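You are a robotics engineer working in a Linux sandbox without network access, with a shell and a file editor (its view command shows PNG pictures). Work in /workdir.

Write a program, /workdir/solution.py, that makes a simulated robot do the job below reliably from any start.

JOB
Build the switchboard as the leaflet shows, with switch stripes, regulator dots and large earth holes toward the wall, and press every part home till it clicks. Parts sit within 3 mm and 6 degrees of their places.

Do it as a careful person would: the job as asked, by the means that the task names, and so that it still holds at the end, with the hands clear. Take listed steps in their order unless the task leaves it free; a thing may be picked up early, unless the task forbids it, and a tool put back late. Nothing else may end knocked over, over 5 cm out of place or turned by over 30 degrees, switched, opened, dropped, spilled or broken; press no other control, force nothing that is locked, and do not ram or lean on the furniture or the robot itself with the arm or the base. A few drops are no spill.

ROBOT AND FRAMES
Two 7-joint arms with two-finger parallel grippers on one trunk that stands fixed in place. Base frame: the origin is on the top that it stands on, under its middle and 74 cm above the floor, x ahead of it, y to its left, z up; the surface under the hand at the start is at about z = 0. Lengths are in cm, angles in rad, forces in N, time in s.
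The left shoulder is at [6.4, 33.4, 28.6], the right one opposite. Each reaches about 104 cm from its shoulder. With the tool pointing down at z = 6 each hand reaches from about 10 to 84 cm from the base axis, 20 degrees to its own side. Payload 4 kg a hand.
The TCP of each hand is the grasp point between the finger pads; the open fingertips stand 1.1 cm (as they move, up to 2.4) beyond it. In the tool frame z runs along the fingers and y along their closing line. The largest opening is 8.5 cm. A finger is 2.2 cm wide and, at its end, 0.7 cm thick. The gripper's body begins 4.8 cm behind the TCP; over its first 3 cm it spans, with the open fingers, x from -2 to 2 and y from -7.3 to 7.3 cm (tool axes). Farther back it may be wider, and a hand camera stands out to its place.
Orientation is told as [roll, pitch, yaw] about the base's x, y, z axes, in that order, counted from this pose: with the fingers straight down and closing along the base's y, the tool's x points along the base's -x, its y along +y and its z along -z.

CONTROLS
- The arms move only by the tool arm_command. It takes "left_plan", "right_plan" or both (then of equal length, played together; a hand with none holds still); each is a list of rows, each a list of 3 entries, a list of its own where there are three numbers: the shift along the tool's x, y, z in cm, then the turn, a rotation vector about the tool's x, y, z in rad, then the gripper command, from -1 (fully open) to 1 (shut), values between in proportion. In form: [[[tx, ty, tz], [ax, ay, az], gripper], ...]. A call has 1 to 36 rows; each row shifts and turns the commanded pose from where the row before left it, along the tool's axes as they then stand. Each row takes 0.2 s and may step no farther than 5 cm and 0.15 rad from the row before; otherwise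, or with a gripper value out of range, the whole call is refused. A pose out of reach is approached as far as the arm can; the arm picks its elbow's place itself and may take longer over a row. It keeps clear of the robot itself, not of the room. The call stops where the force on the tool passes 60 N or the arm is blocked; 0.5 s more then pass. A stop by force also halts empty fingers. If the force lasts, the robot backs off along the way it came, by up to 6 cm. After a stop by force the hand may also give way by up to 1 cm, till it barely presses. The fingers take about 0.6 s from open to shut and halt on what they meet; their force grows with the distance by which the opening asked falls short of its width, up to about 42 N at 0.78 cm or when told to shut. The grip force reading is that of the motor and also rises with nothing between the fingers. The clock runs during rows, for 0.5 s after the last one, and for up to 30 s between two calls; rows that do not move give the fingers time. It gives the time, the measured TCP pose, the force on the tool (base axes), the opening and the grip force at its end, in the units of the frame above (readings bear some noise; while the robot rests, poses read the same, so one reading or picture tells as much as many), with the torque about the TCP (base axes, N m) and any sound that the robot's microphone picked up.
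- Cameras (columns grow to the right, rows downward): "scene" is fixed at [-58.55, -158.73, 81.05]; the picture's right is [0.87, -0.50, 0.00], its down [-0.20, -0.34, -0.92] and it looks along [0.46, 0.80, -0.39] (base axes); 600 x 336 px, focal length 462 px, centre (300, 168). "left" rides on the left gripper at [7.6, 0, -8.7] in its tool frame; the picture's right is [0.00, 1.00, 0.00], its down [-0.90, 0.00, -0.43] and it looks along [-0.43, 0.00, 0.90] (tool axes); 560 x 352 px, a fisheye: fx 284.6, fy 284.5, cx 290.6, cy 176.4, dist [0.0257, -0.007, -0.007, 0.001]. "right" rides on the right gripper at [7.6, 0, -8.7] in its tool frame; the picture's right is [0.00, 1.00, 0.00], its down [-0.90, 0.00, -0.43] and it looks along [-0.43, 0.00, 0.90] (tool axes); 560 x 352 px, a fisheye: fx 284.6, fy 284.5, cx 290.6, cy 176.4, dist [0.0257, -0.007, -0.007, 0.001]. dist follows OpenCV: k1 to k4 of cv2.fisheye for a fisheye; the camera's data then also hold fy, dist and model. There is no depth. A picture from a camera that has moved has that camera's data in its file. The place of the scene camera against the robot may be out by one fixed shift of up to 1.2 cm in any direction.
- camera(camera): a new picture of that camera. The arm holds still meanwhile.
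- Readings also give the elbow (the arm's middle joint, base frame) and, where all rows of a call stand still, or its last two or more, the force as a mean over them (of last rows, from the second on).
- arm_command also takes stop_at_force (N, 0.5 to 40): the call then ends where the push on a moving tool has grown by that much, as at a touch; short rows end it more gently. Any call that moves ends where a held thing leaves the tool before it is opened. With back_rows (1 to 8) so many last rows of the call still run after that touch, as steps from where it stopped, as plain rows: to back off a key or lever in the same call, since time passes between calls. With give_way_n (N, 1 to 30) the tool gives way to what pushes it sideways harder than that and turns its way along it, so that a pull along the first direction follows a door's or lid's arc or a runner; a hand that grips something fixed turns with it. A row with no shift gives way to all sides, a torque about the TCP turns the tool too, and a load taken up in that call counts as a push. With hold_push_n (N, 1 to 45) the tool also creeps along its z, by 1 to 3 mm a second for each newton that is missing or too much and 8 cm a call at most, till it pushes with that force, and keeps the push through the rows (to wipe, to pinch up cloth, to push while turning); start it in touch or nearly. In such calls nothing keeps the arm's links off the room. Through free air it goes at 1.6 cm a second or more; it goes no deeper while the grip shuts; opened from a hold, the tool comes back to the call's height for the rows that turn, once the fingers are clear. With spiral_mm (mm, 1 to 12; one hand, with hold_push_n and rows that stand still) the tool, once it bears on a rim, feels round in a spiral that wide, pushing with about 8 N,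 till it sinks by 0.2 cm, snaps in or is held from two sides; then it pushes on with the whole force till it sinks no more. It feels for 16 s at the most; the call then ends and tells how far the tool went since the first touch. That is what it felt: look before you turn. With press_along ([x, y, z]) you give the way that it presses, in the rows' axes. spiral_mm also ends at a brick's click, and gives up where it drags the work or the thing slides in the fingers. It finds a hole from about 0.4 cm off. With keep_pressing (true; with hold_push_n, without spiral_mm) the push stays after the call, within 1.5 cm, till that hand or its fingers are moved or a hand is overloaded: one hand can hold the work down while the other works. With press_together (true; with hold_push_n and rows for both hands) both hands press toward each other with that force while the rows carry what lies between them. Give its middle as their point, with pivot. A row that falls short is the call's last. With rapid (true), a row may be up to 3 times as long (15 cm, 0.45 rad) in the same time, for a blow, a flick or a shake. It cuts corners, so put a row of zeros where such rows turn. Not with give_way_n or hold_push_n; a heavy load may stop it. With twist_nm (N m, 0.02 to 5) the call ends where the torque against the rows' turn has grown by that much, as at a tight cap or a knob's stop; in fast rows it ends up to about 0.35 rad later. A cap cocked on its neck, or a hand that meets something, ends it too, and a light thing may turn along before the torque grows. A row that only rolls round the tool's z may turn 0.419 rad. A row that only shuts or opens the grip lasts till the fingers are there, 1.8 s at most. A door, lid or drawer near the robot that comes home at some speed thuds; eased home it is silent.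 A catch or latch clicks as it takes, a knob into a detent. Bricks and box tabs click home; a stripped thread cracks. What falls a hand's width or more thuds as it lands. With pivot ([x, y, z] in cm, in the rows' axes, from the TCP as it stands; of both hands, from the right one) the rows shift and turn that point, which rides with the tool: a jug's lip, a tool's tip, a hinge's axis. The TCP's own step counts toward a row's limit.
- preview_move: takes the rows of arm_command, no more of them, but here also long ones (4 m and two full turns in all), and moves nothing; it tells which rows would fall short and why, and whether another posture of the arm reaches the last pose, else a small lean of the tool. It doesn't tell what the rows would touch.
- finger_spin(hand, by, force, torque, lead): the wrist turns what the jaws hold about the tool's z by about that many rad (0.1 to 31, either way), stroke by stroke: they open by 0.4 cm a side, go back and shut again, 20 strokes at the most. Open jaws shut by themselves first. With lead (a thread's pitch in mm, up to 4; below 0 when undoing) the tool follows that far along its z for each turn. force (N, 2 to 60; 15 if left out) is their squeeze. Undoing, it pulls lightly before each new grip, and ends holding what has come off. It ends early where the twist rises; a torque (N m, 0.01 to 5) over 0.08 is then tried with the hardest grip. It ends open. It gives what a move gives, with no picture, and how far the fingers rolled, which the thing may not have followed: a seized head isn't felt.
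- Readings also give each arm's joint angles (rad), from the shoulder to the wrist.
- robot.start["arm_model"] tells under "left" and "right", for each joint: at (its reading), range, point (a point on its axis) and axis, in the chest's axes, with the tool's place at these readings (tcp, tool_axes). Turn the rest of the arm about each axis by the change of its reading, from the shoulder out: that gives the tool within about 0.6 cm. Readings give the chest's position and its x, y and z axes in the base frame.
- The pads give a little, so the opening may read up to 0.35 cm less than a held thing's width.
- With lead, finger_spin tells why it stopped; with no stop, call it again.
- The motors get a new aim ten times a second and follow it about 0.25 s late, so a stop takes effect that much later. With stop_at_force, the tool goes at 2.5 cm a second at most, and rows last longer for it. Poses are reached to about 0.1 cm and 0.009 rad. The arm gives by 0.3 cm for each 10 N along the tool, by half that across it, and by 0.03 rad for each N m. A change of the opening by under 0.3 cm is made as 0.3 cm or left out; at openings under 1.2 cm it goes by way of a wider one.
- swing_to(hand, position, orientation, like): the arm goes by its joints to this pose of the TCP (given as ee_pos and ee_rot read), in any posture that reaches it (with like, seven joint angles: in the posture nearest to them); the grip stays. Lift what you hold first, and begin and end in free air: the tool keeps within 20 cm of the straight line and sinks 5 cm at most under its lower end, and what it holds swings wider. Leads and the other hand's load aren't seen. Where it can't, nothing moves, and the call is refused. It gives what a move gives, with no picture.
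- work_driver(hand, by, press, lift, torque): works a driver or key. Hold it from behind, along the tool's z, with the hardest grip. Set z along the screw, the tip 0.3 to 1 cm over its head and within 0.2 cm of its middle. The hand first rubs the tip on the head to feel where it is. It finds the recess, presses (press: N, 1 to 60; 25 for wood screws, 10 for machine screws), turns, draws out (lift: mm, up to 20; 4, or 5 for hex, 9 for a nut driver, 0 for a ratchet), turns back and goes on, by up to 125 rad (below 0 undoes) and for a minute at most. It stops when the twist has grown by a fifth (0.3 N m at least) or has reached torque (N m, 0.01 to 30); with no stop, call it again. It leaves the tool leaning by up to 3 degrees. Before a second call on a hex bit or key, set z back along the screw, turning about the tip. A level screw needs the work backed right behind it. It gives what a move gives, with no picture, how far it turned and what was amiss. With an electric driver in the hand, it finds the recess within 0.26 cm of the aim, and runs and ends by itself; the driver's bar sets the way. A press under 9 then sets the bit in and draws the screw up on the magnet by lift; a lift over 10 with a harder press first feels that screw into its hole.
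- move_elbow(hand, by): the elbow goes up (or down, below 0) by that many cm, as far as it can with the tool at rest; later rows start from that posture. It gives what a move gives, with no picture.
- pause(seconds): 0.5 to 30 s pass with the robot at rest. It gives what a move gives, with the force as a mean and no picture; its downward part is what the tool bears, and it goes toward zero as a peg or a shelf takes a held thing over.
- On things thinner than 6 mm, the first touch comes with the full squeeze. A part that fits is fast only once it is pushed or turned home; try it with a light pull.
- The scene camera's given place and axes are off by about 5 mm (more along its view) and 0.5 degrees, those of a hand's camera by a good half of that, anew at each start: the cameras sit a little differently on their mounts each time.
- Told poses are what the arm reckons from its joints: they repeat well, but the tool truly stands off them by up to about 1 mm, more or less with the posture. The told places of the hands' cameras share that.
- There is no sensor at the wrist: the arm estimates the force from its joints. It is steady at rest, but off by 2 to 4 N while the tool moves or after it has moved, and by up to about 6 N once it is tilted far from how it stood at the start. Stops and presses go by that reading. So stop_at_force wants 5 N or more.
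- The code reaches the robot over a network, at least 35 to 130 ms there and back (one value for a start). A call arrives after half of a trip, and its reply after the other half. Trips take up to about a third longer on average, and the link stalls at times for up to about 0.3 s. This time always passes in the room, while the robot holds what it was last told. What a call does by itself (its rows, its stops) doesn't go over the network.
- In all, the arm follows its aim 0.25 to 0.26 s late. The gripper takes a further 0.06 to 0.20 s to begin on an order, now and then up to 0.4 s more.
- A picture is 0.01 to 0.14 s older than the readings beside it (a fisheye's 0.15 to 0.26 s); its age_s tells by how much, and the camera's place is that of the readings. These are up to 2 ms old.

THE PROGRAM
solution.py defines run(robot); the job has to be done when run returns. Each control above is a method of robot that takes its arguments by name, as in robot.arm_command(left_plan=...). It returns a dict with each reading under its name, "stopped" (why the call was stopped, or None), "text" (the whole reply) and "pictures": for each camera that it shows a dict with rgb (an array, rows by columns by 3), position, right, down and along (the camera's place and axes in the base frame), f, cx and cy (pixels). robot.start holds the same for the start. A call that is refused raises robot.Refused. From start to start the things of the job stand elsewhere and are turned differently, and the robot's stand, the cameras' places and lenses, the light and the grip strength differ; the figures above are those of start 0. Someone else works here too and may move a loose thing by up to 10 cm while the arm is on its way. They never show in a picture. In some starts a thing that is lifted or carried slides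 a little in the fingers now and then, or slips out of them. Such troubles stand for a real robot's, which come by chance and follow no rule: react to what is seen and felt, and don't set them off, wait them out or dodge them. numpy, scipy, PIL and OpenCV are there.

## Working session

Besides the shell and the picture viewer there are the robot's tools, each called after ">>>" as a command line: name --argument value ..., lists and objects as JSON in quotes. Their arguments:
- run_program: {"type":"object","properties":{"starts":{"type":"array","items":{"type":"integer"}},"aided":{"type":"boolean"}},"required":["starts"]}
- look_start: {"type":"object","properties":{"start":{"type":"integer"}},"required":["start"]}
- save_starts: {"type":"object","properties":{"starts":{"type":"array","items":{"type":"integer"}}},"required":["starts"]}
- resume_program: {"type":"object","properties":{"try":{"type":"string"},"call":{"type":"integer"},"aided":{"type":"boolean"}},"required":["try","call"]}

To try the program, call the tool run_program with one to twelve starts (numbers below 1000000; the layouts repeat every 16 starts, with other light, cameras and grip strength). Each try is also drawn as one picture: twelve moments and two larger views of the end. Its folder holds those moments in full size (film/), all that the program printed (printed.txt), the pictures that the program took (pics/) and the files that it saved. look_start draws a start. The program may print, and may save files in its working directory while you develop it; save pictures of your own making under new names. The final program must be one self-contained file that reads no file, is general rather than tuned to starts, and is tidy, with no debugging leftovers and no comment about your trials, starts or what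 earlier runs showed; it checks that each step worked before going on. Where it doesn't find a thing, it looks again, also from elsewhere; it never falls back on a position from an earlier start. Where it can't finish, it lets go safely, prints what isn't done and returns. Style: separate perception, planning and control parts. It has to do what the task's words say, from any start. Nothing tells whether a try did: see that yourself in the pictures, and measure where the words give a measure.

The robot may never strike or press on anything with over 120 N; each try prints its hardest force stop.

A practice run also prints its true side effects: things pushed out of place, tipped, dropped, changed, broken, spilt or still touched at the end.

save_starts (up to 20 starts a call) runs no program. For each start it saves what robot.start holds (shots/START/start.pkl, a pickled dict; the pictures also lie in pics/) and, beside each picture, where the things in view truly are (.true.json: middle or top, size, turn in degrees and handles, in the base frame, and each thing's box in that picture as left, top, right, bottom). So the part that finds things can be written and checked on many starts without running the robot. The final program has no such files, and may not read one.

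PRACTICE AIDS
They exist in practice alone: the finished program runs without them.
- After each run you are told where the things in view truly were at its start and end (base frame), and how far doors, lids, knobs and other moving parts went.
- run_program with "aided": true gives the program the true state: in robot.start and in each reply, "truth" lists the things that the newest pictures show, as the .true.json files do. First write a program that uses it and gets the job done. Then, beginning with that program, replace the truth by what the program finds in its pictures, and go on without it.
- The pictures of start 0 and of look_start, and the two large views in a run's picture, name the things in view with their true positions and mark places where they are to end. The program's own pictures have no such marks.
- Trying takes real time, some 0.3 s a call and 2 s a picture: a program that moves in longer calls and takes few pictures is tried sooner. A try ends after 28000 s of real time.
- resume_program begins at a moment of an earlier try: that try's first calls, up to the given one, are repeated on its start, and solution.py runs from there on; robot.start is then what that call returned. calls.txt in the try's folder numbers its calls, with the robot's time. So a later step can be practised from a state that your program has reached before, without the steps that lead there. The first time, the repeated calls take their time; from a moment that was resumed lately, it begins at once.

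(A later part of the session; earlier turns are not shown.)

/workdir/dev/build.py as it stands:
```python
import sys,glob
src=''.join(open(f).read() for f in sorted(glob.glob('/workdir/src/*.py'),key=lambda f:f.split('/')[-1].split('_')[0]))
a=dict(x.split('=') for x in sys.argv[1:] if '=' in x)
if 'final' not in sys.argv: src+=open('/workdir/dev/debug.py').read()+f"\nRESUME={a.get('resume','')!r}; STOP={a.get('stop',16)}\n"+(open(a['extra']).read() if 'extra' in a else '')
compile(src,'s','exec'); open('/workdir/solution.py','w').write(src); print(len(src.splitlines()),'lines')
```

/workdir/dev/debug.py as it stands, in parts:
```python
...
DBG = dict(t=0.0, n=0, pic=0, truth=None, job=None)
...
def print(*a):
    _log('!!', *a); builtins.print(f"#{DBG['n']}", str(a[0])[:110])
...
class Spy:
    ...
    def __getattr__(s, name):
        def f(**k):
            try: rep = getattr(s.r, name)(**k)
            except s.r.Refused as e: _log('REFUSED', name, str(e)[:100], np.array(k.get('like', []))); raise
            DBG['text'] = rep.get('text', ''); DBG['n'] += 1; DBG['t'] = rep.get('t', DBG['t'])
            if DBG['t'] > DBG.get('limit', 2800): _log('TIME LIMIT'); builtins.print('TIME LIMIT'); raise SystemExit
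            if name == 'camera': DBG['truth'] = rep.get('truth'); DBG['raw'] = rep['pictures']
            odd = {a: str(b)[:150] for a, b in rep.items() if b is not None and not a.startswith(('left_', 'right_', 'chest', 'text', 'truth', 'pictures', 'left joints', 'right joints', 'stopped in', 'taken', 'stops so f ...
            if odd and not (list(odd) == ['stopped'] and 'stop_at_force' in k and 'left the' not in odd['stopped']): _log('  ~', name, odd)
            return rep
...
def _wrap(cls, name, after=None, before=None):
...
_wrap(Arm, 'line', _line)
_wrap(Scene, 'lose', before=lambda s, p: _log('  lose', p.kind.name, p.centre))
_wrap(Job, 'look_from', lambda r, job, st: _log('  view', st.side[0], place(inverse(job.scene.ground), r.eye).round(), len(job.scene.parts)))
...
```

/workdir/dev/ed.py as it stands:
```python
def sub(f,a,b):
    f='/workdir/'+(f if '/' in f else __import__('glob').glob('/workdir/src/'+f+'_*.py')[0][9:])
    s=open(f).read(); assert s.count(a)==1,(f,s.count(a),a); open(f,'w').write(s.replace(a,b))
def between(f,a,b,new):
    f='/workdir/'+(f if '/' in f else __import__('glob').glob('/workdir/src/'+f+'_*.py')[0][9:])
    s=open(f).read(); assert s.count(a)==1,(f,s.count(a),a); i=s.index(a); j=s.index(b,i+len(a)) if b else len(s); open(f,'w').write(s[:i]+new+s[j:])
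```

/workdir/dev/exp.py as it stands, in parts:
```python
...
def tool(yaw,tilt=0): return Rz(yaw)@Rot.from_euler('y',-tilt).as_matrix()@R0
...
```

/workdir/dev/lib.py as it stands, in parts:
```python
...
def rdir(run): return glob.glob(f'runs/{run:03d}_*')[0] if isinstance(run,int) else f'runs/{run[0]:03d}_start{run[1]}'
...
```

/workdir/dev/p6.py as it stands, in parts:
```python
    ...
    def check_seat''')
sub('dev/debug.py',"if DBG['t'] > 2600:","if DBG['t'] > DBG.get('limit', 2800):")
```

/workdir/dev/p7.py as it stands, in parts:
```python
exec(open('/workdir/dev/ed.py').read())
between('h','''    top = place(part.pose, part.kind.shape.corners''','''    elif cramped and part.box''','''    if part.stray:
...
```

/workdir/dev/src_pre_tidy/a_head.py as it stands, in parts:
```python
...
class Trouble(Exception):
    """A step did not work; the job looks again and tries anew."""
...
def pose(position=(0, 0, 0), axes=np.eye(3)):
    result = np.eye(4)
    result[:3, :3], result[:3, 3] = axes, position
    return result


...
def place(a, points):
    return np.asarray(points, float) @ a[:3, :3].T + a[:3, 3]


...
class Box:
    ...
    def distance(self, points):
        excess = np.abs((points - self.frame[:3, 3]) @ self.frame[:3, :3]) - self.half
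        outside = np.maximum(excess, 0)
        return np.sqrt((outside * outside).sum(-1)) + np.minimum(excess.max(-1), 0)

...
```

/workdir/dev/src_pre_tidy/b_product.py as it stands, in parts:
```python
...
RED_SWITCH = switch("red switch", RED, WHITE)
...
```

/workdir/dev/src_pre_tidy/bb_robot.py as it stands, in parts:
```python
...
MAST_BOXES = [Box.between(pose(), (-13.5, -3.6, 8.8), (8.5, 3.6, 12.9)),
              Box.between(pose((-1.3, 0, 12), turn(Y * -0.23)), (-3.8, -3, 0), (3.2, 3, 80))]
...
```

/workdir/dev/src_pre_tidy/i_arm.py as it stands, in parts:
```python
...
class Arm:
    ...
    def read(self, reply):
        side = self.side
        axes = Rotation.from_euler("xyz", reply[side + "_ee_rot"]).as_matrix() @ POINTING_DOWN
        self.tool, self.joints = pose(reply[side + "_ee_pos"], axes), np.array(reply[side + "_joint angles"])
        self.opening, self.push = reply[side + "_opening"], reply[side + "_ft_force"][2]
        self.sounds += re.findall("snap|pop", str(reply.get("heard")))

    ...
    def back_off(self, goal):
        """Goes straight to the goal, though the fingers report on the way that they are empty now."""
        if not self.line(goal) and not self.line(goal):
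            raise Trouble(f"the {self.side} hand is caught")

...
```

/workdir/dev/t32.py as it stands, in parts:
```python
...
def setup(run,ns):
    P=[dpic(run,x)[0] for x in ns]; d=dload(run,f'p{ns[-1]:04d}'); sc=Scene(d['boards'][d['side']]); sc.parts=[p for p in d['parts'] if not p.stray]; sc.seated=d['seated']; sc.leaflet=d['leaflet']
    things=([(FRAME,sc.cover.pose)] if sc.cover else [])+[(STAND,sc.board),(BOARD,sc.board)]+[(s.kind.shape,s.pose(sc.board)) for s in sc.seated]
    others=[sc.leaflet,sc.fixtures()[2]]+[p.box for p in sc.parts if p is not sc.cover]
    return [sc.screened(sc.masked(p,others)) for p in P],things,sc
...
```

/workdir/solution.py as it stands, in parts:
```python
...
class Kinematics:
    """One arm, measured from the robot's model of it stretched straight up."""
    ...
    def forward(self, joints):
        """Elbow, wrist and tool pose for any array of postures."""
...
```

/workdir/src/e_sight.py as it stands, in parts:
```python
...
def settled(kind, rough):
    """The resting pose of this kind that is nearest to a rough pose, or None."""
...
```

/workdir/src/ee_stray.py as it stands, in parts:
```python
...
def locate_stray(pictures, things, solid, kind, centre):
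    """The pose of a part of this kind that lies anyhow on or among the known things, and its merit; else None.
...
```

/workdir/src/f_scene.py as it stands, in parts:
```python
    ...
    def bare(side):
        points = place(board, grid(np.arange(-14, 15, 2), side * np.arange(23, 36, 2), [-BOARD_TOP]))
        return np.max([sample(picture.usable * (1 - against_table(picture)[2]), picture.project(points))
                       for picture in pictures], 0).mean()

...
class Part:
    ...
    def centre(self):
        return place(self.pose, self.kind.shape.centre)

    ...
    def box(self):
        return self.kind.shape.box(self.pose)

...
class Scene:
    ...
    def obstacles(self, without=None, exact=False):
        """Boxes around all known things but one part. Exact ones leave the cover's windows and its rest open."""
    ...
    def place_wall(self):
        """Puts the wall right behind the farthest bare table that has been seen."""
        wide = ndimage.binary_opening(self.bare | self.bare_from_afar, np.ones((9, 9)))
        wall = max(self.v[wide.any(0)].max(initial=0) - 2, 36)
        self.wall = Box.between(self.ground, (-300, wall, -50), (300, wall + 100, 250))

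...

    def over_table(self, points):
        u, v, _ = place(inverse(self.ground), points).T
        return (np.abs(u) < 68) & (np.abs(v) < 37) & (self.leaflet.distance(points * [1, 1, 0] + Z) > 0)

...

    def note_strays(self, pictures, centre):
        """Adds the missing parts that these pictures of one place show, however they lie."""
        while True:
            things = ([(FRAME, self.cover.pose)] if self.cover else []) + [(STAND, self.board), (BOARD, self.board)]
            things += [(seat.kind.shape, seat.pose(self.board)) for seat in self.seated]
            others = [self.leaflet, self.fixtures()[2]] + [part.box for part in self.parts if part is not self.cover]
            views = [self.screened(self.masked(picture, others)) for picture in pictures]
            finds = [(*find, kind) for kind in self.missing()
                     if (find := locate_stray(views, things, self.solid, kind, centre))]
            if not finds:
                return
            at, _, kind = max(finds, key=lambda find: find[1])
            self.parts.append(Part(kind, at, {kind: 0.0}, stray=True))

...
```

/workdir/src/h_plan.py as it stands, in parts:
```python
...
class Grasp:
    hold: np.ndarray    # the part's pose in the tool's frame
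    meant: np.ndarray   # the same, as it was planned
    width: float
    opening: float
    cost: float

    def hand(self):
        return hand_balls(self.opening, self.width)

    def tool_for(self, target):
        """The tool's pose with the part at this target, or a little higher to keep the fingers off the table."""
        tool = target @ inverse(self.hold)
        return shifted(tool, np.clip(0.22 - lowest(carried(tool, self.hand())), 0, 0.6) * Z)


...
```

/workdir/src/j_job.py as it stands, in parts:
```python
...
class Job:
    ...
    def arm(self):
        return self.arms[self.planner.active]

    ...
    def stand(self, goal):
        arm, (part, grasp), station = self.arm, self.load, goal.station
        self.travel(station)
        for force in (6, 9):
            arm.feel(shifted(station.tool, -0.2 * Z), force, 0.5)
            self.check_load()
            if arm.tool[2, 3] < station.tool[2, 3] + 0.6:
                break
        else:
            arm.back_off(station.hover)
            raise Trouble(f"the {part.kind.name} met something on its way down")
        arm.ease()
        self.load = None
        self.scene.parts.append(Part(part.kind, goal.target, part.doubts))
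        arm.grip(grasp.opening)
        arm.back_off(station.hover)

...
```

```bash
cd /workdir; cat > /tmp/e.py <<'EOF'
exec(open('/workdir/dev/ed.py').read())
sub('h', """    opening: float
    cost: float

    def hand(self):""", """    opening: float
    cost: float
    slack: float = 1.1  # how much sooner than planned the part may touch the table

    def hand(self):""")
sub('j', """            if arm.tool[2, 3] < station.tool[2, 3] + 0.6:
                break
        else:
            arm.back_off(station.hover)
            raise Trouble(f"the {part.kind.name} met something on its way down")
""", """            if arm.tool[2, 3] < station.tool[2, 3] + 0.6:
                break
        if arm.tool[2, 3] > station.tool[2, 3] + grasp.slack:
            self.scene.distrust(goal.target[:3, 3])
            self.load = part, replace(grasp, slack=grasp.slack + 0.8)   # or it hangs lower than it looks
            arm.back_off(station.hover)
            raise Trouble(f"the {part.kind.name} met something on its way down")
""")
sub('f', """    def over_table(self, points):""", """    def distrust(self, point):
        \"\"\"The table around this point no longer counts as bare.\"\"\"
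        self.bare &= np.linalg.norm((self.cells - point)[..., :2], axis=-1) > 4

    def over_table(self, points):""")
sub('f', """                     if (find := locate_stray(views, things, self.solid, kind, centre))]
""", """                     if (find := locate_stray(views, things, self.solid, kind, centre)) and self.bears(kind, find[0])]
""")
sub('f', """    def note_strays(self, pictures, centre):""", """    def bears(self, kind, at):
        \"\"\"Whether the table or some known thing could hold a part in this pose.\"\"\"
        corners = place(at, kind.shape.corners)
        boxes = [box for box in self.obstacles() if not any(box is other for other in self.clutter)] + MAST_BOXES
        propped = min(box.distance(corners).min() for box in boxes) < 2
        return propped or (settled(kind, at) is not None and corners[:, 2].min() < 0.5)

    def note_strays(self, pictures, centre):""")
sub('dev/debug.py', """_wrap(Scene, 'lose',""", """def _swing0(arm, joints, *a, **k): DBG['sw'] = (arm.joints.copy(), DBG['t'], DBG['n'])
def _swing(r, arm, joints, *a, **k):
    j0, t0, n0 = DBG['sw']
    if DBG['n'] == n0 + 1 and DBG.get('swn') != DBG['n']:
        DBG['swn'] = DBG['n']
        with open('swings.txt', 'a') as f: builtins.print(DBG['n'], int(arm.side == 'left'), int(r), round(DBG['t'] - t0, 2), *j0, *np.round(joints, 3), *arm.joints, arm.opening, DBG.get('cpu', 0), file=f)
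_wrap(Arm, 'swing', _swing, _swing0)
_wrap(Scene, 'lose',""")
sub('dev/debug.py', """            try: rep = getattr(s.r, name)(**k)
""", """            DBG['cpu'] = round(time.process_time() - DBG.get('cpu0', 0), 2)
            try: rep = getattr(s.r, name)(**k); DBG['cpu0'] = time.process_time()
""")
EOF
python /tmp/e.py; awk 'length>120{print FILENAME": "FNR": "length}' src/*.py
cat > /tmp/t.py <<'EOF'
__name__='x'; exec(open('/workdir/dev/t32.py').read())
# plausibility of all stray finds in the logs
import itertools
for run in [(21,46)]:
    for n,c in [(982,[30.74,36.89,1.2]),(1029,[23.92,37.05,2.]),(1079,[24.68,40.54,2])]:
        ns=[x for x in (int(f[-8:-4]) for f in sorted(glob.glob(rdir(run)+'/p*.pkl'))) if x<=n][-4:]
        V,things,sc=setup(run,ns); sc.place_wall(); sc.parts=[p for p in sc.parts if p.centre[1]<30]; r=locate_stray(V,things,sc.solid,RED_SWITCH,np.array(c))
        print(r and (place(r[0],RED_SWITCH.shape.centre),r[1],sc.bears(RED_SWITCH,r[0]), sc.leaflet.distance(place(r[0],RED_SWITCH.shape.corners)).min()))
EOF
timeout 500 python /tmp/t.py
```

```text
(array([24.71, 39.83,  2.91]), np.float64(0.32560969797344225), False, np.float64(31.24417059415016))
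(array([24.65, 39.77,  3.3 ]), np.float64(0.19895968630790734), False, np.float64(31.48493413527068))
(array([25.11, 40.08,  2.38]), np.float64(0.3481904561707398), False, np.float64(31.080606661944604))
```

```bash
cd /workdir; python dev/build.py
```

```text
2749 lines
```

>>> run_program --starts '[52,53,54,55,56,57,58,59,60,61,62,63]' --aided true

```text
start 52: the program ran to its end; ended at 1281 s after 798 calls; force stops 0; side effects: none; picture: runs/022_start52/film.png
truly, at the start (base frame, cm): white switch module middle [38.3, 38.5, 1.1], turned 118.0 degrees; white switch module middle [65.2, 54.2, 1.1], turned -149.0 degrees; white switch module middle [71.1, 46.5, 1.1], turned -59.0 degrees; grey blank module middle [58.7, 43.5, 1.1], turned -32.0 degrees; white switch module middle [79.4, 30.4, 1.1], turned -36.0 degrees; white switch module middle [30.0, 48.7, 1.1], turned -87.0 degrees; regulator module middle [12.1, 8.9, 2.0], turned -104.0 degrees; outlet module middle [0.1, 15.4, 1.5], turned 116.0 degrees; red switch module middle [33.8, 32.8, 1.1], turned 113.0 degrees; indicator module middle [67.5, 64.1, 1.1], turned -20.0 degrees; grey blank module middle [83.1, 40.0, 1.1], turned -31.0 degrees; red switch module middle [72.0, 28.2, 1.1], turned 57.0 degrees; outlet module middle [25.9, 14.1, 1.5], turned -83.0 degrees; regulator grip middle [57.4, 50.3, 0.8], turned 163.0 degrees; orange lens middle [62.8, 36.6, 0.7], turned 16.0 degrees; switchboard cover middle [32.2, 0.8, 2.0], turned -138.0 degrees
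truly, at the end (base frame, cm): white switch module middle [47.8, 21.2, 4.9], turned -135.0 degrees; white switch module middle [46.2, 19.6, 4.9], turned -135.0 degrees; white switch module middle [52.7, 26.1, 4.9], turned -135.0 degrees; grey blank module middle [49.5, 22.9, 4.7], turned -135.0 degrees; white switch module middle [51.1, 24.5, 4.9], turned -135.0 degrees; white switch module middle [54.3, 27.8, 4.9], turned -135.0 degrees; regulator module middle [43.7, 17.2, 5.2], turned -135.0 degrees; outlet module middle [38.4, 22.5, 4.7], turned -135.0 degrees; red switch module middle [40.9, 24.9, 5.0], turned -135.0 degrees; indicator module middle [44.2, 28.2, 5.0], turned -135.0 degrees; grey blank module middle [42.5, 26.5, 4.7], turned -135.0 degrees; red switch module middle [45.8, 29.8, 4.9], turned -135.0 degrees; outlet module middle [48.2, 32.3, 4.7], turned -135.0 degrees; regulator grip middle [43.7, 17.2, 6.9], turned 147.0 degrees; orange lens middle [44.2, 28.2, 6.8], turned -59.0 degrees; switchboard cover middle [46.0, 24.7, 5.6], turned -135.0 degrees
#192 Trying again, since the white switch slipped out of the fingers.
#536 Trying again, since the indicator slipped out of the fingers.
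#797 The switchboard is built.

start 53: the program ran to its end; ended at 1306 s after 797 calls; force stops 0; side effects: none; picture: runs/022_start53/film.png
truly, at the start (base frame, cm): white switch module middle [46.2, 51.2, 1.1], turned 72.0 degrees; white switch module middle [57.2, 40.9, 1.1], turned -11.0 degrees; white switch module middle [75.0, 45.2, 1.1], turned 159.0 degrees; grey blank module middle [66.9, 65.5, 1.1], turned 104.0 degrees; white switch module middle [65.2, 31.4, 1.1], turned 80.0 degrees; white switch module middle [64.4, 55.4, 1.1], turned 153.0 degrees; regulator module middle [36.3, 41.0, 2.0], turned 154.0 degrees; outlet module middle [24.8, 34.5, 1.5], turned 154.0 degrees; red switch module middle [62.1, 46.2, 1.1], turned -51.0 degrees; indicator module middle [89.7, 42.9, 1.1], turned -9.0 degrees; grey blank module middle [83.9, 37.3, 1.1], turned 140.0 degrees; red switch module middle [87.2, 25.3, 1.1], turned 167.0 degrees; outlet module middle [-0.1, 14.7, 1.5], turned 118.0 degrees; regulator grip middle [56.1, 50.5, 0.8], turned 170.0 degrees; orange lens middle [64.4, 39.7, 0.7], turned -42.0 degrees; switchboard cover middle [22.1, 5.0, 2.0], turned -127.0 degrees
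truly, at the end (base frame, cm): white switch module middle [54.3, 27.7, 4.9], turned -135.0 degrees; white switch module middle [52.7, 26.1, 4.9], turned -135.0 degrees; white switch module middle [46.2, 19.6, 4.9], turned -135.0 degrees; grey blank module middle [49.5, 22.9, 4.7], turned 45.0 degrees; white switch module middle [51.1, 24.5, 4.9], turned -135.0 degrees; white switch module middle [47.8, 21.2, 4.9], turned -135.0 degrees; regulator module middle [43.7, 17.2, 5.2], turned -135.0 degrees; outlet module middle [48.2, 32.3, 4.7], turned -135.0 degrees; red switch module middle [45.8, 29.8, 4.9], turned -135.0 degrees; indicator module middle [44.2, 28.2, 5.0], turned -135.0 degrees; grey blank module middle [42.5, 26.5, 4.7], turned 45.0 degrees; red switch module middle [40.9, 24.9, 4.9], turned -135.0 degrees; outlet module middle [38.4, 22.5, 4.7], turned -135.0 degrees; regulator grip middle [43.7, 17.2, 6.9], turned 160.0 degrees; orange lens middle [44.2, 28.2, 6.8], turned -44.0 degrees; switchboard cover middle [46.0, 24.7, 5.6], turned -135.0 degrees
#794 The switchboard is built.

start 54: the program ran to its end; ended at 1365 s after 852 calls; force stops 0; side effects: none; picture: runs/022_start54/film.png
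truly, at the start (base frame, cm): white switch module middle [64.7, 38.7, 1.1], turned 35.0 degrees; white switch module middle [54.6, 42.5, 1.1], turned 60.0 degrees; white switch module middle [71.9, 44.9, 1.1], turned 137.0 degrees; grey blank module middle [58.5, 49.2, 1.1], turned -177.0 degrees; white switch module middle [65.6, 58.7, 1.1], turned -118.0 degrees; white switch module middle [42.1, 45.2, 1.1], turned 87.0 degrees; regulator module middle [19.7, 36.7, 2.0], turned 46.0 degrees; outlet module middle [13.5, 17.4, 1.5], turned 123.0 degrees; red switch module middle [75.9, 37.6, 1.1], turned -149.0 degrees; indicator module middle [30.9, 31.2, 1.1], turned -48.0 degrees; grey blank module middle [49.7, 61.8, 1.1], turned -8.0 degrees; red switch module middle [57.6, 17.9, 1.1], turned -64.0 degrees; outlet module middle [8.5, 10.1, 1.5], turned -151.0 degrees; regulator grip middle [69.6, 52.9, 0.8], turned -52.0 degrees; orange lens middle [52.6, 55.8, 0.7], turned 87.0 degrees; switchboard cover middle [29.7, 3.1, 2.0], turned -148.0 degrees
truly, at the end (base frame, cm): white switch module middle [52.7, 26.1, 4.9], turned -135.0 degrees; white switch module middle [54.3, 27.7, 4.9], turned -135.0 degrees; white switch module middle [47.8, 21.2, 4.9], turned -135.0 degrees; grey blank module middle [49.5, 22.9, 4.7], turned 45.0 degrees; white switch module middle [46.2, 19.6, 4.9], turned -135.0 degrees; white switch module middle [51.1, 24.5, 4.9], turned -135.0 degrees; regulator module middle [43.7, 17.2, 5.2], turned -135.0 degrees; outlet module middle [48.2, 32.3, 4.7], turned -135.0 degrees; red switch module middle [45.8, 29.8, 4.9], turned -135.0 degrees; indicator module middle [44.2, 28.2, 5.0], turned -135.0 degrees; grey blank module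 middle [42.5, 26.5, 4.7], turned -135.0 degrees; red switch module middle [40.9, 24.9, 4.9], turned -135.0 degrees; outlet module middle [38.4, 22.5, 4.7], turned -135.0 degrees; regulator grip middle [43.7, 17.2, 6.9], turned -90.0 degrees; orange lens middle [44.2, 28.2, 6.8], turned 121.0 degrees; switchboard cover middle [46.0, 24.7, 5.6], turned -135.0 degrees
#657 Trying again, since the fingers did not get the red switch.
#847 The switchboard is built.

start 55: the program ran to its end; ended at 1284 s after 760 calls; force stops 0; side effects: none; picture: runs/022_start55/film.png
truly, at the start (base frame, cm): white switch module middle [6.7, -22.6, 1.1], turned -82.0 degrees; white switch module middle [27.8, -31.6, 1.1], turned -44.0 degrees; white switch module middle [28.7, 3.9, 1.1], turned -53.0 degrees; grey blank module middle [36.8, 7.0, 1.1], turned -133.0 degrees; white switch module middle [12.0, 6.7, 1.1], turned 77.0 degrees; white switch module middle [25.2, 15.2, 1.1], turned -145.0 degrees; regulator module middle [43.1, -39.1, 2.0], turned 133.0 degrees; outlet module middle [54.3, -52.1, 1.5], turned -105.0 degrees; red switch module middle [26.4, -4.5, 1.1], turned -150.0 degrees; indicator module middle [15.4, -22.5, 1.1], turned 131.0 degrees; grey blank module middle [51.1, -9.2, 1.1], turned 58.0 degrees; red switch module middle [19.4, -12.5, 1.1], turned -38.0 degrees; outlet module middle [49.0, -45.4, 1.5], turned -159.0 degrees; regulator grip middle [10.5, -9.6, 0.8], turned 54.0 degrees; orange lens middle [7.1, 12.4, 0.7], turned 133.0 degrees; switchboard cover middle [61.6, -35.1, 2.0], turned -63.0 degrees
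truly, at the end (base frame, cm): white switch module middle [39.1, -12.6, 4.9], turned -45.0 degrees; white switch module middle [42.3, -15.9, 4.9], turned -45.0 degrees; white switch module middle [35.9, -9.3, 4.9], turned -45.0 degrees; grey blank module middle [37.1, -21.1, 4.7], turned -45.0 degrees; white switch module middle [44.0, -17.5, 4.9], turned -45.0 degrees; white switch module middle [37.5, -10.9, 4.9], turned -45.0 degrees; regulator module middle [46.4, -19.9, 5.2], turned -45.0 degrees; outlet module middle [41.1, -25.2, 4.7], turned -45.0 degrees; red switch module middle [33.8, -17.9, 4.9], turned -45.0 degrees; indicator module middle [35.5, -19.5, 5.0], turned 135.0 degrees; grey blank module middle [40.8, -14.2, 4.8], turned 135.0 degrees; red switch module middle [38.7, -22.7, 4.9], turned -45.0 degrees; outlet module middle [31.4, -15.5, 4.7], turned -45.0 degrees; regulator grip middle [46.4, -19.9, 6.9], turned 33.0 degrees; orange lens middle [35.5, -19.5, 6.8], turned 151.0 degrees; switchboard cover middle [38.9, -17.7, 5.6], turned -45.0 degrees
#757 The switchboard is built.

start 56: the program ran to its end; ended at 1553 s after 903 calls; force stops 1, the hardest at 60 N; side effects: none; picture: runs/022_start56/film.png
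truly, at the start (base frame, cm): white switch module middle [32.4, 36.4, 1.1], turned -32.0 degrees; white switch module middle [39.2, 42.7, 1.1], turned 22.0 degrees; white switch module middle [54.6, 32.8, 1.1], turned 52.0 degrees; grey blank module middle [52.1, 48.8, 1.1], turned -40.0 degrees; white switch module middle [45.7, 38.1, 1.1], turned -7.0 degrees; white switch module middle [66.5, 20.6, 1.1], turned -75.0 degrees; regulator module middle [8.8, 6.6, 2.0], turned -29.0 degrees; outlet module middle [25.9, 24.1, 1.5], turned -121.0 degrees; red switch module middle [71.8, 48.1, 1.1], turned 18.0 degrees; indicator module middle [74.0, 35.5, 1.1], turned -141.0 degrees; grey blank module middle [55.2, 43.8, 1.1], turned 177.0 degrees; red switch module middle [52.0, 11.8, 1.1], turned 1.0 degrees; outlet module middle [12.1, 20.8, 1.5], turned 179.0 degrees; regulator grip middle [60.9, 26.1, 0.8], turned 101.0 degrees; orange lens middle [71.0, 31.3, 0.7], turned 160.0 degrees; switchboard cover middle [17.6, -5.6, 2.0], turned -134.0 degrees
truly, at the end (base frame, cm): white switch module middle [44.0, 17.4, 4.9], turned -135.0 degrees; white switch module middle [45.6, 19.1, 4.9], turned -135.0 degrees; white switch module middle [40.7, 14.2, 4.9], turned -135.0 degrees; grey blank module middle [35.5, 19.5, 4.7], turned -135.0 degrees; white switch module middle [39.1, 12.5, 4.9], turned -135.0 degrees; white switch module middle [47.3, 20.7, 4.9], turned -134.0 degrees; regulator module middle [36.7, 10.1, 5.2], turned -135.0 degrees; outlet module middle [41.1, 25.2, 4.7], turned -135.0 degrees; red switch module middle [38.7, 22.7, 4.9], turned -135.0 degrees; indicator module middle [37.1, 21.1, 5.0], turned -135.0 degrees; grey blank module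 middle [42.4, 15.8, 4.7], turned 45.0 degrees; red switch module middle [33.8, 17.9, 4.9], turned -135.0 degrees; outlet module middle [31.4, 15.4, 4.7], turned -135.0 degrees; regulator grip middle [36.7, 10.1, 6.9], turned 61.0 degrees; orange lens middle [37.1, 21.1, 6.8], turned 172.0 degrees; switchboard cover middle [38.9, 17.7, 5.6], turned -135.0 degrees
#200 Trying again, since the white switch slipped out of the fingers.
#219 Trying again, since the fingers met something at the white switch.
#675 Trying again, since the blank slipped out of the fingers.
#901 The switchboard is built.

start 57: the program ran to its end; ended at 1282 s after 765 calls; force stops 0; side effects: none; picture: runs/022_start57/film.png
truly, at the start (base frame, cm): white switch module middle [13.3, -13.5, 1.1], turned -45.0 degrees; white switch module middle [21.0, -4.0, 1.1], turned -137.0 degrees; white switch module middle [30.2, -7.9, 1.1], turned 50.0 degrees; grey blank module middle [13.3, 2.8, 1.1], turned -101.0 degrees; white switch module middle [13.2, 15.4, 1.1], turned -156.0 degrees; white switch module middle [24.4, 8.1, 1.1], turned 104.0 degrees; regulator module middle [44.2, -55.8, 2.0], turned -97.0 degrees; outlet module middle [63.7, -67.4, 1.5], turned 152.0 degrees; red switch module middle [28.2, -37.5, 1.1], turned -96.0 degrees; indicator module middle [31.6, 0.3, 1.1], turned 52.0 degrees; grey blank module middle [25.4, -10.9, 1.1], turned 64.0 degrees; red switch module middle [9.1, -7.8, 1.1], turned 156.0 degrees; outlet module middle [54.9, -61.5, 1.5], turned -141.0 degrees; regulator grip middle [32.9, 9.2, 0.8], turned -171.0 degrees; orange lens middle [22.7, -20.2, 0.7], turned 7.0 degrees; switchboard cover middle [64.1, -36.3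, 2.0], turned -46.0 degrees
truly, at the end (base frame, cm): white switch module middle [47.6, -21.0, 4.9], turned -45.0 degrees; white switch module middle [39.4, -12.8, 4.9], turned -45.0 degrees; white switch module middle [45.9, -19.4, 4.9], turned -45.0 degrees; grey blank module middle [44.3, -17.7, 4.7], turned -45.0 degrees; white switch module middle [42.7, -16.1, 4.9], turned -45.0 degrees; white switch module middle [41.0, -14.5, 4.9], turned -45.0 degrees; regulator module middle [50.0, -23.4, 5.2], turned -45.0 degrees; outlet module middle [44.7, -28.7, 4.7], turned -45.0 degrees; red switch module middle [37.4, -21.4, 4.9], turned -45.0 degrees; indicator module middle [39.0, -23.0, 5.0], turned -45.0 degrees; grey blank module middle [40.6, -24.7, 4.6], turned -45.0 degrees; red switch module middle [42.2, -26.3, 4.9], turned -45.0 degrees; outlet module middle [34.9, -19.0, 4.7], turned -45.0 degrees; regulator grip middle [50.0, -23.4, 6.9], turned 174.0 degrees; orange lens middle [39.0, -23.0, 6.8], turned -65.0 degrees; switchboard cover middle [42.4, -21.2, 5.6], turned -45.0 degrees
#83 Trying again, since the fingers did not get the white switch.
#761 The switchboard is built.

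start 58: the program ran to its end; ended at 1330 s after 801 calls; force stops 0; side effects: none; picture: runs/022_start58/film.png
truly, at the start (base frame, cm): white switch module middle [48.2, -26.3, 1.1], turned -45.0 degrees; white switch module middle [26.3, -55.1, 1.1], turned 28.0 degrees; white switch module middle [52.5, -32.2, 1.1], turned 125.0 degrees; grey blank module middle [71.3, -63.0, 1.1], turned -128.0 degrees; white switch module middle [68.8, -52.3, 1.1], turned -172.0 degrees; white switch module middle [63.1, -57.6, 1.1], turned -129.0 degrees; regulator module middle [42.0, -22.4, 2.0], turned -51.0 degrees; outlet module middle [12.9, -43.0, 1.5], turned -54.0 degrees; red switch module middle [49.5, -67.8, 1.1], turned 109.0 degrees; indicator module middle [61.6, -32.7, 1.1], turned -168.0 degrees; grey blank module middle [44.5, -57.4, 1.1], turned -49.0 degrees; red switch module middle [55.0, -73.7, 1.1], turned 78.0 degrees; outlet module middle [28.9, 5.1, 1.5], turned 136.0 degrees; regulator grip middle [53.7, -55.7, 0.8], turned -36.0 degrees; orange lens middle [37.9, -54.5, 0.7], turned 22.0 degrees; switchboard cover middle [15.2, -20.1, 2.0], turned 133.0 degrees
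truly, at the end (base frame, cm): white switch module middle [31.6, -44.0, 4.9], turned 135.0 degrees; white switch module middle [28.4, -40.7, 4.9], turned 135.0 degrees; white switch module middle [33.3, -45.6, 4.9], turned 135.0 degrees; grey blank module middle [33.7, -35.4, 4.7], turned -45.0 degrees; white switch module middle [26.8, -39.1, 4.9], turned 135.0 degrees; white switch module middle [34.9, -47.2, 5.0], turned 135.0 degrees; regulator module middle [24.3, -36.7, 5.2], turned 135.0 degrees; outlet module middle [29.6, -31.3, 4.7], turned 135.0 degrees; red switch module middle [36.9, -38.7, 4.9], turned 135.0 degrees; indicator module middle [35.3, -37.0, 5.0], turned -45.0 degrees; grey blank module middle [30.0, -42.3, 4.7], turned 135.0 degrees; red switch module middle [32.1, -33.8, 4.9], turned 135.0 degrees; outlet module middle [39.4, -41.1, 4.7], turned 135.0 degrees; regulator grip middle [24.3, -36.7, 6.9], turned 9.0 degrees; orange lens middle [35.3, -37.0, 6.8], turned 38.0 degrees; switchboard cover middle [31.8, -38.9, 5.6], turned -45.0 degrees
#225 Trying again, since the blank slipped out of the fingers.
#387 Trying again, since the white switch slipped out of the fingers.
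#801 The switchboard is built.

start 59: the program ran to its end; ended at 1316 s after 799 calls; force stops 0; side effects: none; picture: runs/022_start59/film.png
truly, at the start (base frame, cm): white switch module middle [34.8, -34.2, 1.1], turned -162.0 degrees; white switch module middle [28.9, -5.7, 1.1], turned 84.0 degrees; white switch module middle [22.4, -13.8, 1.1], turned -59.0 degrees; grey blank module middle [13.1, -7.2, 1.5], turned -35.0 degrees; white switch module middle [7.8, 7.2, 1.1], turned -73.0 degrees; white switch module middle [40.7, -2.3, 1.1], turned 98.0 degrees; regulator module middle [65.0, -56.9, 2.0], turned 30.0 degrees; outlet module middle [61.6, -48.9, 1.5], turned -118.0 degrees; red switch module middle [36.0, 3.4, 1.1], turned 166.0 degrees; indicator module middle [48.0, -45.3, 1.1], turned -13.0 degrees; grey blank module middle [17.6, -22.4, 1.1], turned 129.0 degrees; red switch module middle [51.4, -11.2, 1.1], turned 4.0 degrees; outlet module middle [51.3, -53.1, 1.5], turned 178.0 degrees; regulator grip middle [14.3, 2.0, 0.8], turned 48.0 degrees; orange lens middle [23.0, 1.4, 0.7], turned -177.0 degrees; switchboard cover middle [74.4, -43.2, 2.0], turned -43.0 degrees
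truly, at the end (base frame, cm): white switch module middle [46.2, -19.6, 5.0], turned -45.0 degrees; white switch module middle [44.5, -18.1, 4.9], turned -45.0 degrees; white switch module middle [43.0, -16.4, 4.9], turned -45.0 degrees; grey blank module middle [47.8, -21.2, 4.7], turned -45.0 degrees; white switch module middle [51.1, -24.5, 4.9], turned -45.0 degrees; white switch module middle [49.5, -22.9, 4.9], turned -45.0 degrees; regulator module middle [53.5, -27.0, 5.2], turned -45.0 degrees; outlet module middle [38.4, -22.5, 4.7], turned -45.0 degrees; red switch module middle [40.9, -24.9, 4.9], turned -45.0 degrees; indicator module middle [42.5, -26.6, 5.0], turned -45.0 degrees; grey blank module middle [44.2, -28.2, 4.7], turned 135.0 degrees; red switch module middle [45.8, -29.8, 5.0], turned -45.0 degrees; outlet module middle [48.2, -32.3, 4.7], turned -45.0 degrees; regulator grip middle [53.5, -27.0, 6.9], turned -34.0 degrees; orange lens middle [42.5, -26.6, 6.8], turned -179.0 degrees; switchboard cover middle [46.0, -24.7, 5.6], turned 135.0 degrees
#648 Trying again, since the outlet slipped out of the fingers.
#797 The switchboard is built.

start 60: the program ran to its end; ended at 1329 s after 784 calls; force stops 0; side effects: none; picture: runs/022_start60/film.png
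truly, at the start (base frame, cm): white switch module middle [28.9, -31.9, 1.1], turned -125.0 degrees; white switch module middle [48.7, -5.9, 1.1], turned -129.0 degrees; white switch module middle [35.8, 20.3, 1.1], turned 113.0 degrees; grey blank module middle [26.3, 1.7, 1.1], turned 51.0 degrees; white switch module middle [28.6, -12.1, 1.1], turned 46.0 degrees; white switch module middle [18.6, -29.8, 1.1], turned -34.0 degrees; regulator module middle [48.8, -57.2, 2.0], turned -80.0 degrees; outlet module middle [57.8, -16.6, 1.5], turned -157.0 degrees; red switch module middle [37.8, -5.3, 1.1], turned -75.0 degrees; indicator module middle [35.9, -36.2, 1.1], turned -2.0 degrees; grey blank module middle [32.9, 7.1, 1.1], turned 154.0 degrees; red switch module middle [19.7, -20.1, 1.1], turned -78.0 degrees; outlet module middle [43.1, -41.3, 1.5], turned -66.0 degrees; regulator grip middle [12.0, -16.5, 0.8], turned -6.0 degrees; orange lens middle [7.2, -3.7, 0.7], turned 177.0 degrees; switchboard cover middle [70.5, -42.9, 2.0], turned -60.0 degrees
truly, at the end (base frame, cm): white switch module middle [46.2, -19.6, 4.9], turned -45.0 degrees; white switch module middle [49.5, -22.9, 4.9], turned -45.0 degrees; white switch module middle [42.9, -16.4, 5.0], turned -45.0 degrees; grey blank module middle [44.2, -28.2, 4.7], turned -45.0 degrees; white switch module middle [44.5, -18.1, 4.9], turned -45.0 degrees; white switch module middle [51.1, -24.5, 4.9], turned -45.0 degrees; regulator module middle [53.5, -27.0, 5.2], turned -45.0 degrees; outlet module middle [48.2, -32.3, 4.7], turned -45.0 degrees; red switch module middle [40.9, -24.9, 4.9], turned -45.0 degrees; indicator module middle [42.5, -26.6, 5.0], turned 135.0 degrees; grey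 blank module middle [47.8, -21.3, 4.7], turned -45.0 degrees; red switch module middle [45.8, -29.8, 4.9], turned -45.0 degrees; outlet module middle [38.4, -22.5, 4.7], turned -45.0 degrees; regulator grip middle [53.5, -27.0, 6.9], turned -112.0 degrees; orange lens middle [42.5, -26.6, 6.8], turned 94.0 degrees; switchboard cover middle [46.0, -24.7, 5.6], turned -45.0 degrees
#783 The switchboard is built.

start 61: the program ran to its end; ended at 1336 s after 822 calls; force stops 1, the hardest at 60 N; side effects: none; picture: runs/022_start61/film.png
truly, at the start (base frame, cm): white switch module middle [23.8, -3.7, 1.1], turned -82.0 degrees; white switch module middle [30.9, -28.0, 1.1], turned -155.0 degrees; white switch module middle [30.3, 19.6, 1.1], turned 120.0 degrees; grey blank module middle [22.2, -24.6, 1.1], turned 157.0 degrees; white switch module middle [10.5, -11.5, 1.1], turned 0.0 degrees; white switch module middle [30.7, -11.9, 1.1], turned -87.0 degrees; regulator module middle [57.0, -60.2, 2.0], turned 66.0 degrees; outlet module middle [56.7, -48.8, 1.5], turned 105.0 degrees; red switch module middle [9.6, 0.3, 1.1], turned -118.0 degrees; indicator module middle [42.5, -40.5, 1.1], turned -89.0 degrees; grey blank module middle [52.8, -9.0, 1.1], turned 103.0 degrees; red switch module middle [40.1, 8.1, 1.1], turned -66.0 degrees; outlet module middle [73.9, -61.5, 1.5], turned -141.0 degrees; regulator grip middle [12.9, -28.0, 0.8], turned -3.0 degrees; orange lens middle [34.7, -4.3, 0.7], turned 130.0 degrees; switchboard cover middle [74.8, -40.0, 2.0], turned -40.0 degrees
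truly, at the end (base frame, cm): white switch module middle [44.6, -18.0, 4.9], turned -45.0 degrees; white switch module middle [51.1, -24.5, 4.9], turned -45.0 degrees; white switch module middle [46.2, -19.6, 4.9], turned -45.0 degrees; grey blank module middle [47.8, -21.3, 4.6], turned 135.0 degrees; white switch module middle [49.5, -22.9, 4.9], turned -45.0 degrees; white switch module middle [43.0, -16.4, 4.9], turned -45.0 degrees; regulator module middle [53.5, -27.0, 5.2], turned -45.0 degrees; outlet module middle [38.4, -22.5, 4.7], turned -45.0 degrees; red switch module middle [45.8, -29.8, 4.9], turned -45.0 degrees; indicator module middle [42.5, -26.6, 5.0], turned -45.0 degrees; grey blank module middle [44.2, -28.2, 4.7], turned 135.0 degrees; red switch module middle [40.9, -24.9, 4.9], turned -45.0 degrees; outlet module middle [48.2, -32.3, 4.7], turned -45.0 degrees; regulator grip middle [53.5, -27.0, 6.9], turned -120.0 degrees; orange lens middle [42.5, -26.6, 6.8], turned 71.0 degrees; switchboard cover middle [46.0, -24.7, 5.6], turned 135.0 degrees
#821 The switchboard is built.

start 62: the program ran to its end; ended at 1304 s after 780 calls; force stops 0; side effects: none; picture: runs/022_start62/film.png
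truly, at the start (base frame, cm): white switch module middle [31.2, 19.1, 1.1], turned -87.0 degrees; white switch module middle [23.7, -39.7, 1.1], turned -77.0 degrees; white switch module middle [29.2, -4.6, 1.1], turned -128.0 degrees; grey blank module middle [23.8, 7.3, 1.1], turned 84.0 degrees; white switch module middle [20.9, -16.7, 1.1], turned -86.0 degrees; white switch module middle [11.2, 3.1, 1.1], turned -83.0 degrees; regulator module middle [51.2, -59.7, 2.0], turned 50.0 degrees; outlet module middle [57.7, -13.1, 1.5], turned -129.0 degrees; red switch module middle [32.0, 4.0, 1.1], turned 49.0 degrees; indicator module middle [35.5, -37.0, 1.1], turned 110.0 degrees; grey blank module middle [17.4, 15.0, 1.1], turned 94.0 degrees; red switch module middle [20.3, -4.8, 1.1], turned -36.0 degrees; outlet module middle [52.6, -69.1, 1.5], turned 12.0 degrees; regulator grip middle [7.9, -17.3, 0.8], turned 23.0 degrees; orange lens middle [36.6, -8.4, 0.7], turned 151.0 degrees; switchboard cover middle [73.3, -47.8, 2.0], turned -30.0 degrees
truly, at the end (base frame, cm): white switch module middle [49.5, -22.9, 4.9], turned -45.0 degrees; white switch module middle [46.2, -19.7, 4.9], turned -45.0 degrees; white switch module middle [43.0, -16.4, 4.9], turned -45.0 degrees; grey blank module middle [47.8, -21.3, 4.7], turned 135.0 degrees; white switch module middle [44.6, -18.0, 4.9], turned -45.0 degrees; white switch module middle [51.1, -24.5, 4.9], turned -45.0 degrees; regulator module middle [53.5, -27.0, 5.2], turned -45.0 degrees; outlet module middle [38.4, -22.5, 4.7], turned -45.0 degrees; red switch module middle [40.9, -24.9, 4.9], turned -45.0 degrees; indicator module middle [42.5, -26.6, 5.0], turned 135.0 degrees; grey blank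 module middle [44.2, -28.2, 4.7], turned -45.0 degrees; red switch module middle [45.8, -29.8, 4.9], turned -45.0 degrees; outlet module middle [48.2, -32.3, 4.7], turned -45.0 degrees; regulator grip middle [53.5, -27.0, 6.9], turned -2.0 degrees; orange lens middle [42.5, -26.6, 6.8], turned 135.0 degrees; switchboard cover middle [46.0, -24.7, 5.6], turned 135.0 degrees
#777 The switchboard is built.

start 63: the program ran to its end; ended at 1264 s after 754 calls; force stops 0; side effects: none; picture: runs/022_start63/film.png
truly, at the start (base frame, cm): white switch module middle [20.5, 14.6, 1.1], turned -125.0 degrees; white switch module middle [19.0, -33.4, 1.1], turned 154.0 degrees; white switch module middle [32.1, 8.4, 1.1], turned -145.0 degrees; grey blank module middle [12.4, -11.6, 1.1], turned 76.0 degrees; white switch module middle [24.4, -5.4, 1.1], turned 137.0 degrees; white switch module middle [37.1, 0.6, 1.1], turned 137.0 degrees; regulator module middle [70.9, -65.2, 2.0], turned -17.0 degrees; outlet module middle [26.9, -45.8, 1.5], turned -28.0 degrees; red switch module middle [35.8, -34.4, 1.1], turned 60.0 degrees; indicator module middle [40.3, 19.2, 1.1], turned 37.0 degrees; grey blank module middle [29.7, -11.8, 1.1], turned -127.0 degrees; red switch module middle [14.9, -22.4, 1.1], turned -135.0 degrees; outlet module middle [47.2, -54.4, 1.5], turned -90.0 degrees; regulator grip middle [22.0, -13.9, 0.8], turned -179.0 degrees; orange lens middle [26.1, -30.3, 0.7], turned 41.0 degrees; switchboard cover middle [69.2, -41.0, 2.0], turned -59.0 degrees
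truly, at the end (base frame, cm): white switch module middle [46.2, -19.6, 4.9], turned -45.0 degrees; white switch module middle [42.9, -16.4, 4.9], turned -46.0 degrees; white switch module middle [44.6, -18.0, 4.9], turned -45.0 degrees; grey blank module middle [44.2, -28.2, 4.7], turned 135.0 degrees; white switch module middle [51.1, -24.5, 4.9], turned -45.0 degrees; white switch module middle [49.5, -22.9, 4.9], turned -45.0 degrees; regulator module middle [53.5, -27.0, 5.2], turned -45.0 degrees; outlet module middle [48.2, -32.3, 4.7], turned -45.0 degrees; red switch module middle [40.9, -24.9, 4.9], turned -45.0 degrees; indicator module middle [42.5, -26.6, 5.0], turned 135.0 degrees; grey blank module middle [47.8, -21.3, 4.7], turned 135.0 degrees; red switch module middle [45.8, -29.8, 4.9], turned -45.0 degrees; outlet module middle [38.4, -22.5, 4.7], turned -45.0 degrees; regulator grip middle [53.5, -27.0, 6.9], turned 63.0 degrees; orange lens middle [42.5, -26.6, 6.8], turned 55.0 degrees; switchboard cover middle [46.0, -24.7, 5.6], turned -45.0 degrees
#752 The switchboard is built.
```

```bash
cd /workdir; cp solution.py dev/solution_022.py; cat > dev/sw.py <<'EOF'
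exec(open('/workdir/dev/lib.py').read())
K={}
def kin(s,side):
    if (side) not in K:
        d=pickle.load(open('shots/0/start.pkl','rb')); K[side]=Kinematics(d['arm_model'][side],np.array(d['chest position']))
    return K[side]
rows=[]
for f in sorted(glob.glob(f'runs/{int(sys.argv[1]):03d}_*/swings.txt')):
    A=np.loadtxt(f); rows.append(np.column_stack([np.full(len(A),int(f.split('start')[1].split('/')[0])),A]))
A=np.concatenate(rows); A=A[A[:,3]==1]; j0,like,j1=A[:,5:12],A[:,12:19],A[:,19:26]; dt=A[:,4]-A[:,27]
dev=np.abs(like-j1).max(1); big=np.abs(j1-j0).max(1)
print(len(A),'swings; posture off >',[(t,int((dev>t).sum())) for t in (.03,.06,.1,.2,.4,.8,1.5)])
res=dt-(0.8+2.9*big); print('time residual pct',np.percentile(res,[1,10,50,90,97,99,100]))
pd=[]
for a,x,y,z in zip(A,j0,like,j1):
    k=kin(0,'left' if a[2] else 'right'); s=np.linspace(0,1,21)[:,None]
    P,Q=k.forward(x+s*(y-x))[2][:,:3,3],k.forward(x+s*(z-x))[2][:,:3,3]
    pd.append((np.linalg.norm(P-Q,axis=1).max(),(P-Q)[:,2].max()))
pd=np.array(pd); print('path off >',[(t,int((pd[:,0]>t).sum())) for t in (.5,1,2,3,5,8)])
for i in np.argsort(-pd[:,0])[:14]: print(int(A[i,0]),int(A[i,1]),'L' if A[i,2] else 'R',pd[i],'from',j0[i].round(1),'like',like[i].round(1),'d',(j1-like)[i].round(1),round(res[i],1))
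print('slow:')
for i in np.argsort(-res)[:8]: print(int(A[i,0]),int(A[i,1]),'L' if A[i,2] else 'R',pd[i],'from',j0[i].round(1),'like',like[i].round(1),'d',(j1-like)[i].round(1),round(res[i],1))
EOF
python dev/sw.py 22 | sed 's/  */ /g; s/\[ /[/g'
```

```text
1416 swings; posture off > [(0.03, 478), (0.06, 142), (0.1, 40), (0.2, 4), (0.4, 1), (0.8, 0), (1.5, 0)]
time residual pct [-0.63 -0.37 -0.06 0.12 0.7 1.63 3.79]
path off > [(0.5, 17), (1, 1), (2, 1), (3, 0), (5, 0), (8, 0)]
52 442 R [2.98 1.23] from [-0. -0.3 -0. 1. -0.1 1.7 -0.2] like [-0.3 -0.7 -0.1 1. -0.1 1.8 -0.3] d [0.6 0.1 -0.3 -0. 0.6 0.1 -0.5] -0.1
62 40 L [0.94 0.04] from [1. 1. 0. 0.6 0.1 1.1 -0.2] like [0.2 -0. 0. 1.2 0. 1.9 -0.2] d [0.1 -0. 0.1 0. 0. -0. -0. ] -0.1
55 187 R [0.89 0.07] from [0.8 0.9 -0.1 1.9 1.5 -0.9 -0.4] like [1.1 0.6 -0. 1.8 0.8 0.1 -1.5] d [0. 0. 0. -0. -0.1 -0. 0.1] -0.0
54 36 R [0.83 0. ] from [1. 0.9 0. 0.7 0.1 1. -0.2] like [0.2 -0. -0. 1.2 -0. 1.9 -0.2] d [0.1 -0. 0.1 0. 0. -0. -0. ] -0.3
63 425 R [0.82 0.23] from [0.3 0.2 0. 2. -0. 0.8 -1.1] like [-0.3 0.4 0. 2.2 1. 0. -0.6] d [-0. 0. -0. -0. -0.1 0. 0.1] 0.1
52 443 R [0.75 0. ] from [0.2 -0.6 -0.4 1. 0.5 1.9 -0.7] like [-1.8 -0. -0. 1.2 -0. 1.9 -0. ] d [0.2 -0. 0.2 0. 0. -0. -0. ] -0.4
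57 607 L [0.75 0.23] from [1.2 0.7 -0. 1.6 -0.3 1.1 -0.6] like [1.1 0.3 0. 2.4 0.9 -0.3 -0.4] d [-0.1 0. -0.1 -0. -0. 0. 0. ] 0.3
57 361 R [0.72 0.29] from [1.6 -0.1 0.2 2.4 0.2 0.9 0.5] like [1.1 0.3 0.1 2.3 1. 0.1 0. ] d [0.1 0. 0.1 0. -0.1 -0. 0.1] 0.6
63 689 L [0.68 0. ] from [1. 1.2 0. 0.2 -0. 1.8 -0.2] like [0.3 -0. 0. 1.2 0. 1.9 -0.2] d [0.1 -0. 0.1 0. 0. -0. -0. ] -0.4
59 163 L [0.67 0.62] from [0.7 1. -0.5 0.8 0.4 1.4 2.8] like [0.1 -0. -0.5 2. -0.3 1.3 1.8] d [0.1 -0. 0.1 0. -0. -0. -0. ] -0.4
57 106 R [0.64 0. ] from [0.9 0.8 -0. 1.9 1.7 -0.8 -0.6] like [1.1 0.8 -0. 1.5 0.8 0.1 -1.5] d [0. 0. 0. -0. -0.1 -0. 0.1] -0.1
58 791 L [0.63 0. ] from [0. 0.6 -0. 0.8 0.1 1.7 1.3] like [-1.2 -0. 0. 1.2 0. 1.9 0. ] d [0.2 -0. 0.2 0. 0. -0. -0. ] -0.1
56 192 L [0.56 0.04] from [-1.1 0.5 -0.7 1.8 0.9 1.4 0.9] like [-1.2 1.1 -1.5 2.4 1.8 1. 1.8] d [0. -0. 0. 0. 0. -0. -0.] -0.0
62 539 R [0.56 0.07] from [0.1 0.3 -0.1 2. 0.1 0.9 2.1] like [0.8 0.4 0.2 2.1 0.6 0.2 2.3] d [-0. 0. -0. -0. 0.1 0. -0.1] -0.0
slow:
53 82 L [0.09 0.07] from [-0. 0.6 -0. 2.2 1.3 0.6 0.7] like [-0.6 0.3 0. 2.1 0.1 -0.2 -0.1] d [-0. 0. -0. -0. -0. 0. 0.] 3.8
58 371 R [0.1 0.09] from [-0.2 1.2 -0. 0.6 0.1 1.8 0.2] like [-0.7 1.2 -0. 0.9 -0.7 1.7 2.4] d [-0. 0. -0. -0. 0. 0. -0.] 2.2
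57 467 R [0.09 0.03] from [0.4 0.4 -0. 2.4 0.7 0.7 0.4] like [-0.8 1.1 -0. 1.3 -0.6 1.6 2.7] d [-0. -0. -0. 0. 0. -0. -0.] 2.0
63 590 R [0.15 0.03] from [0.9 0.1 -0.1 2.3 0.2 0.5 -0.1] like [0.5 0.7 -0. 2.3 1.2 -0.8 -0.2] d [-0. 0. -0. 0. -0. 0. 0.] 2.0
63 127 R [0.12 0. ] from [0.9 1. -0. 1. -0.1 1.6 -0.3] like [1.2 1.1 -0. 1.2 0.7 1.6 -2.5] d [0. -0. 0. 0. 0. -0. -0.] 1.9
58 531 R [0.15 0.1 ] from [0. 1.3 -0. 0.5 0.1 1.9 0.2] like [-0.3 1.2 -0. 1.1 -0.6 1.8 2.6] d [-0. -0. -0. 0. 0. -0. -0.] 1.9
60 602 R [0.36 0.25] from [1.2 0.6 -0. 2.2 0.4 0.9 0.2] like [0.5 0.9 -0. 1.7 -0.7 1.3 2.6] d [-0. 0. -0.1 0. 0. -0. -0. ] 1.9
52 83 L [0.37 0.19] from [-0.9 0.6 0. 2. -0.4 1. -0.4] like [-0. 1. 0. 1.5 0.9 1.4 -2.6] d [0. -0. 0.1 0. -0. -0. 0. ] 1.9
```

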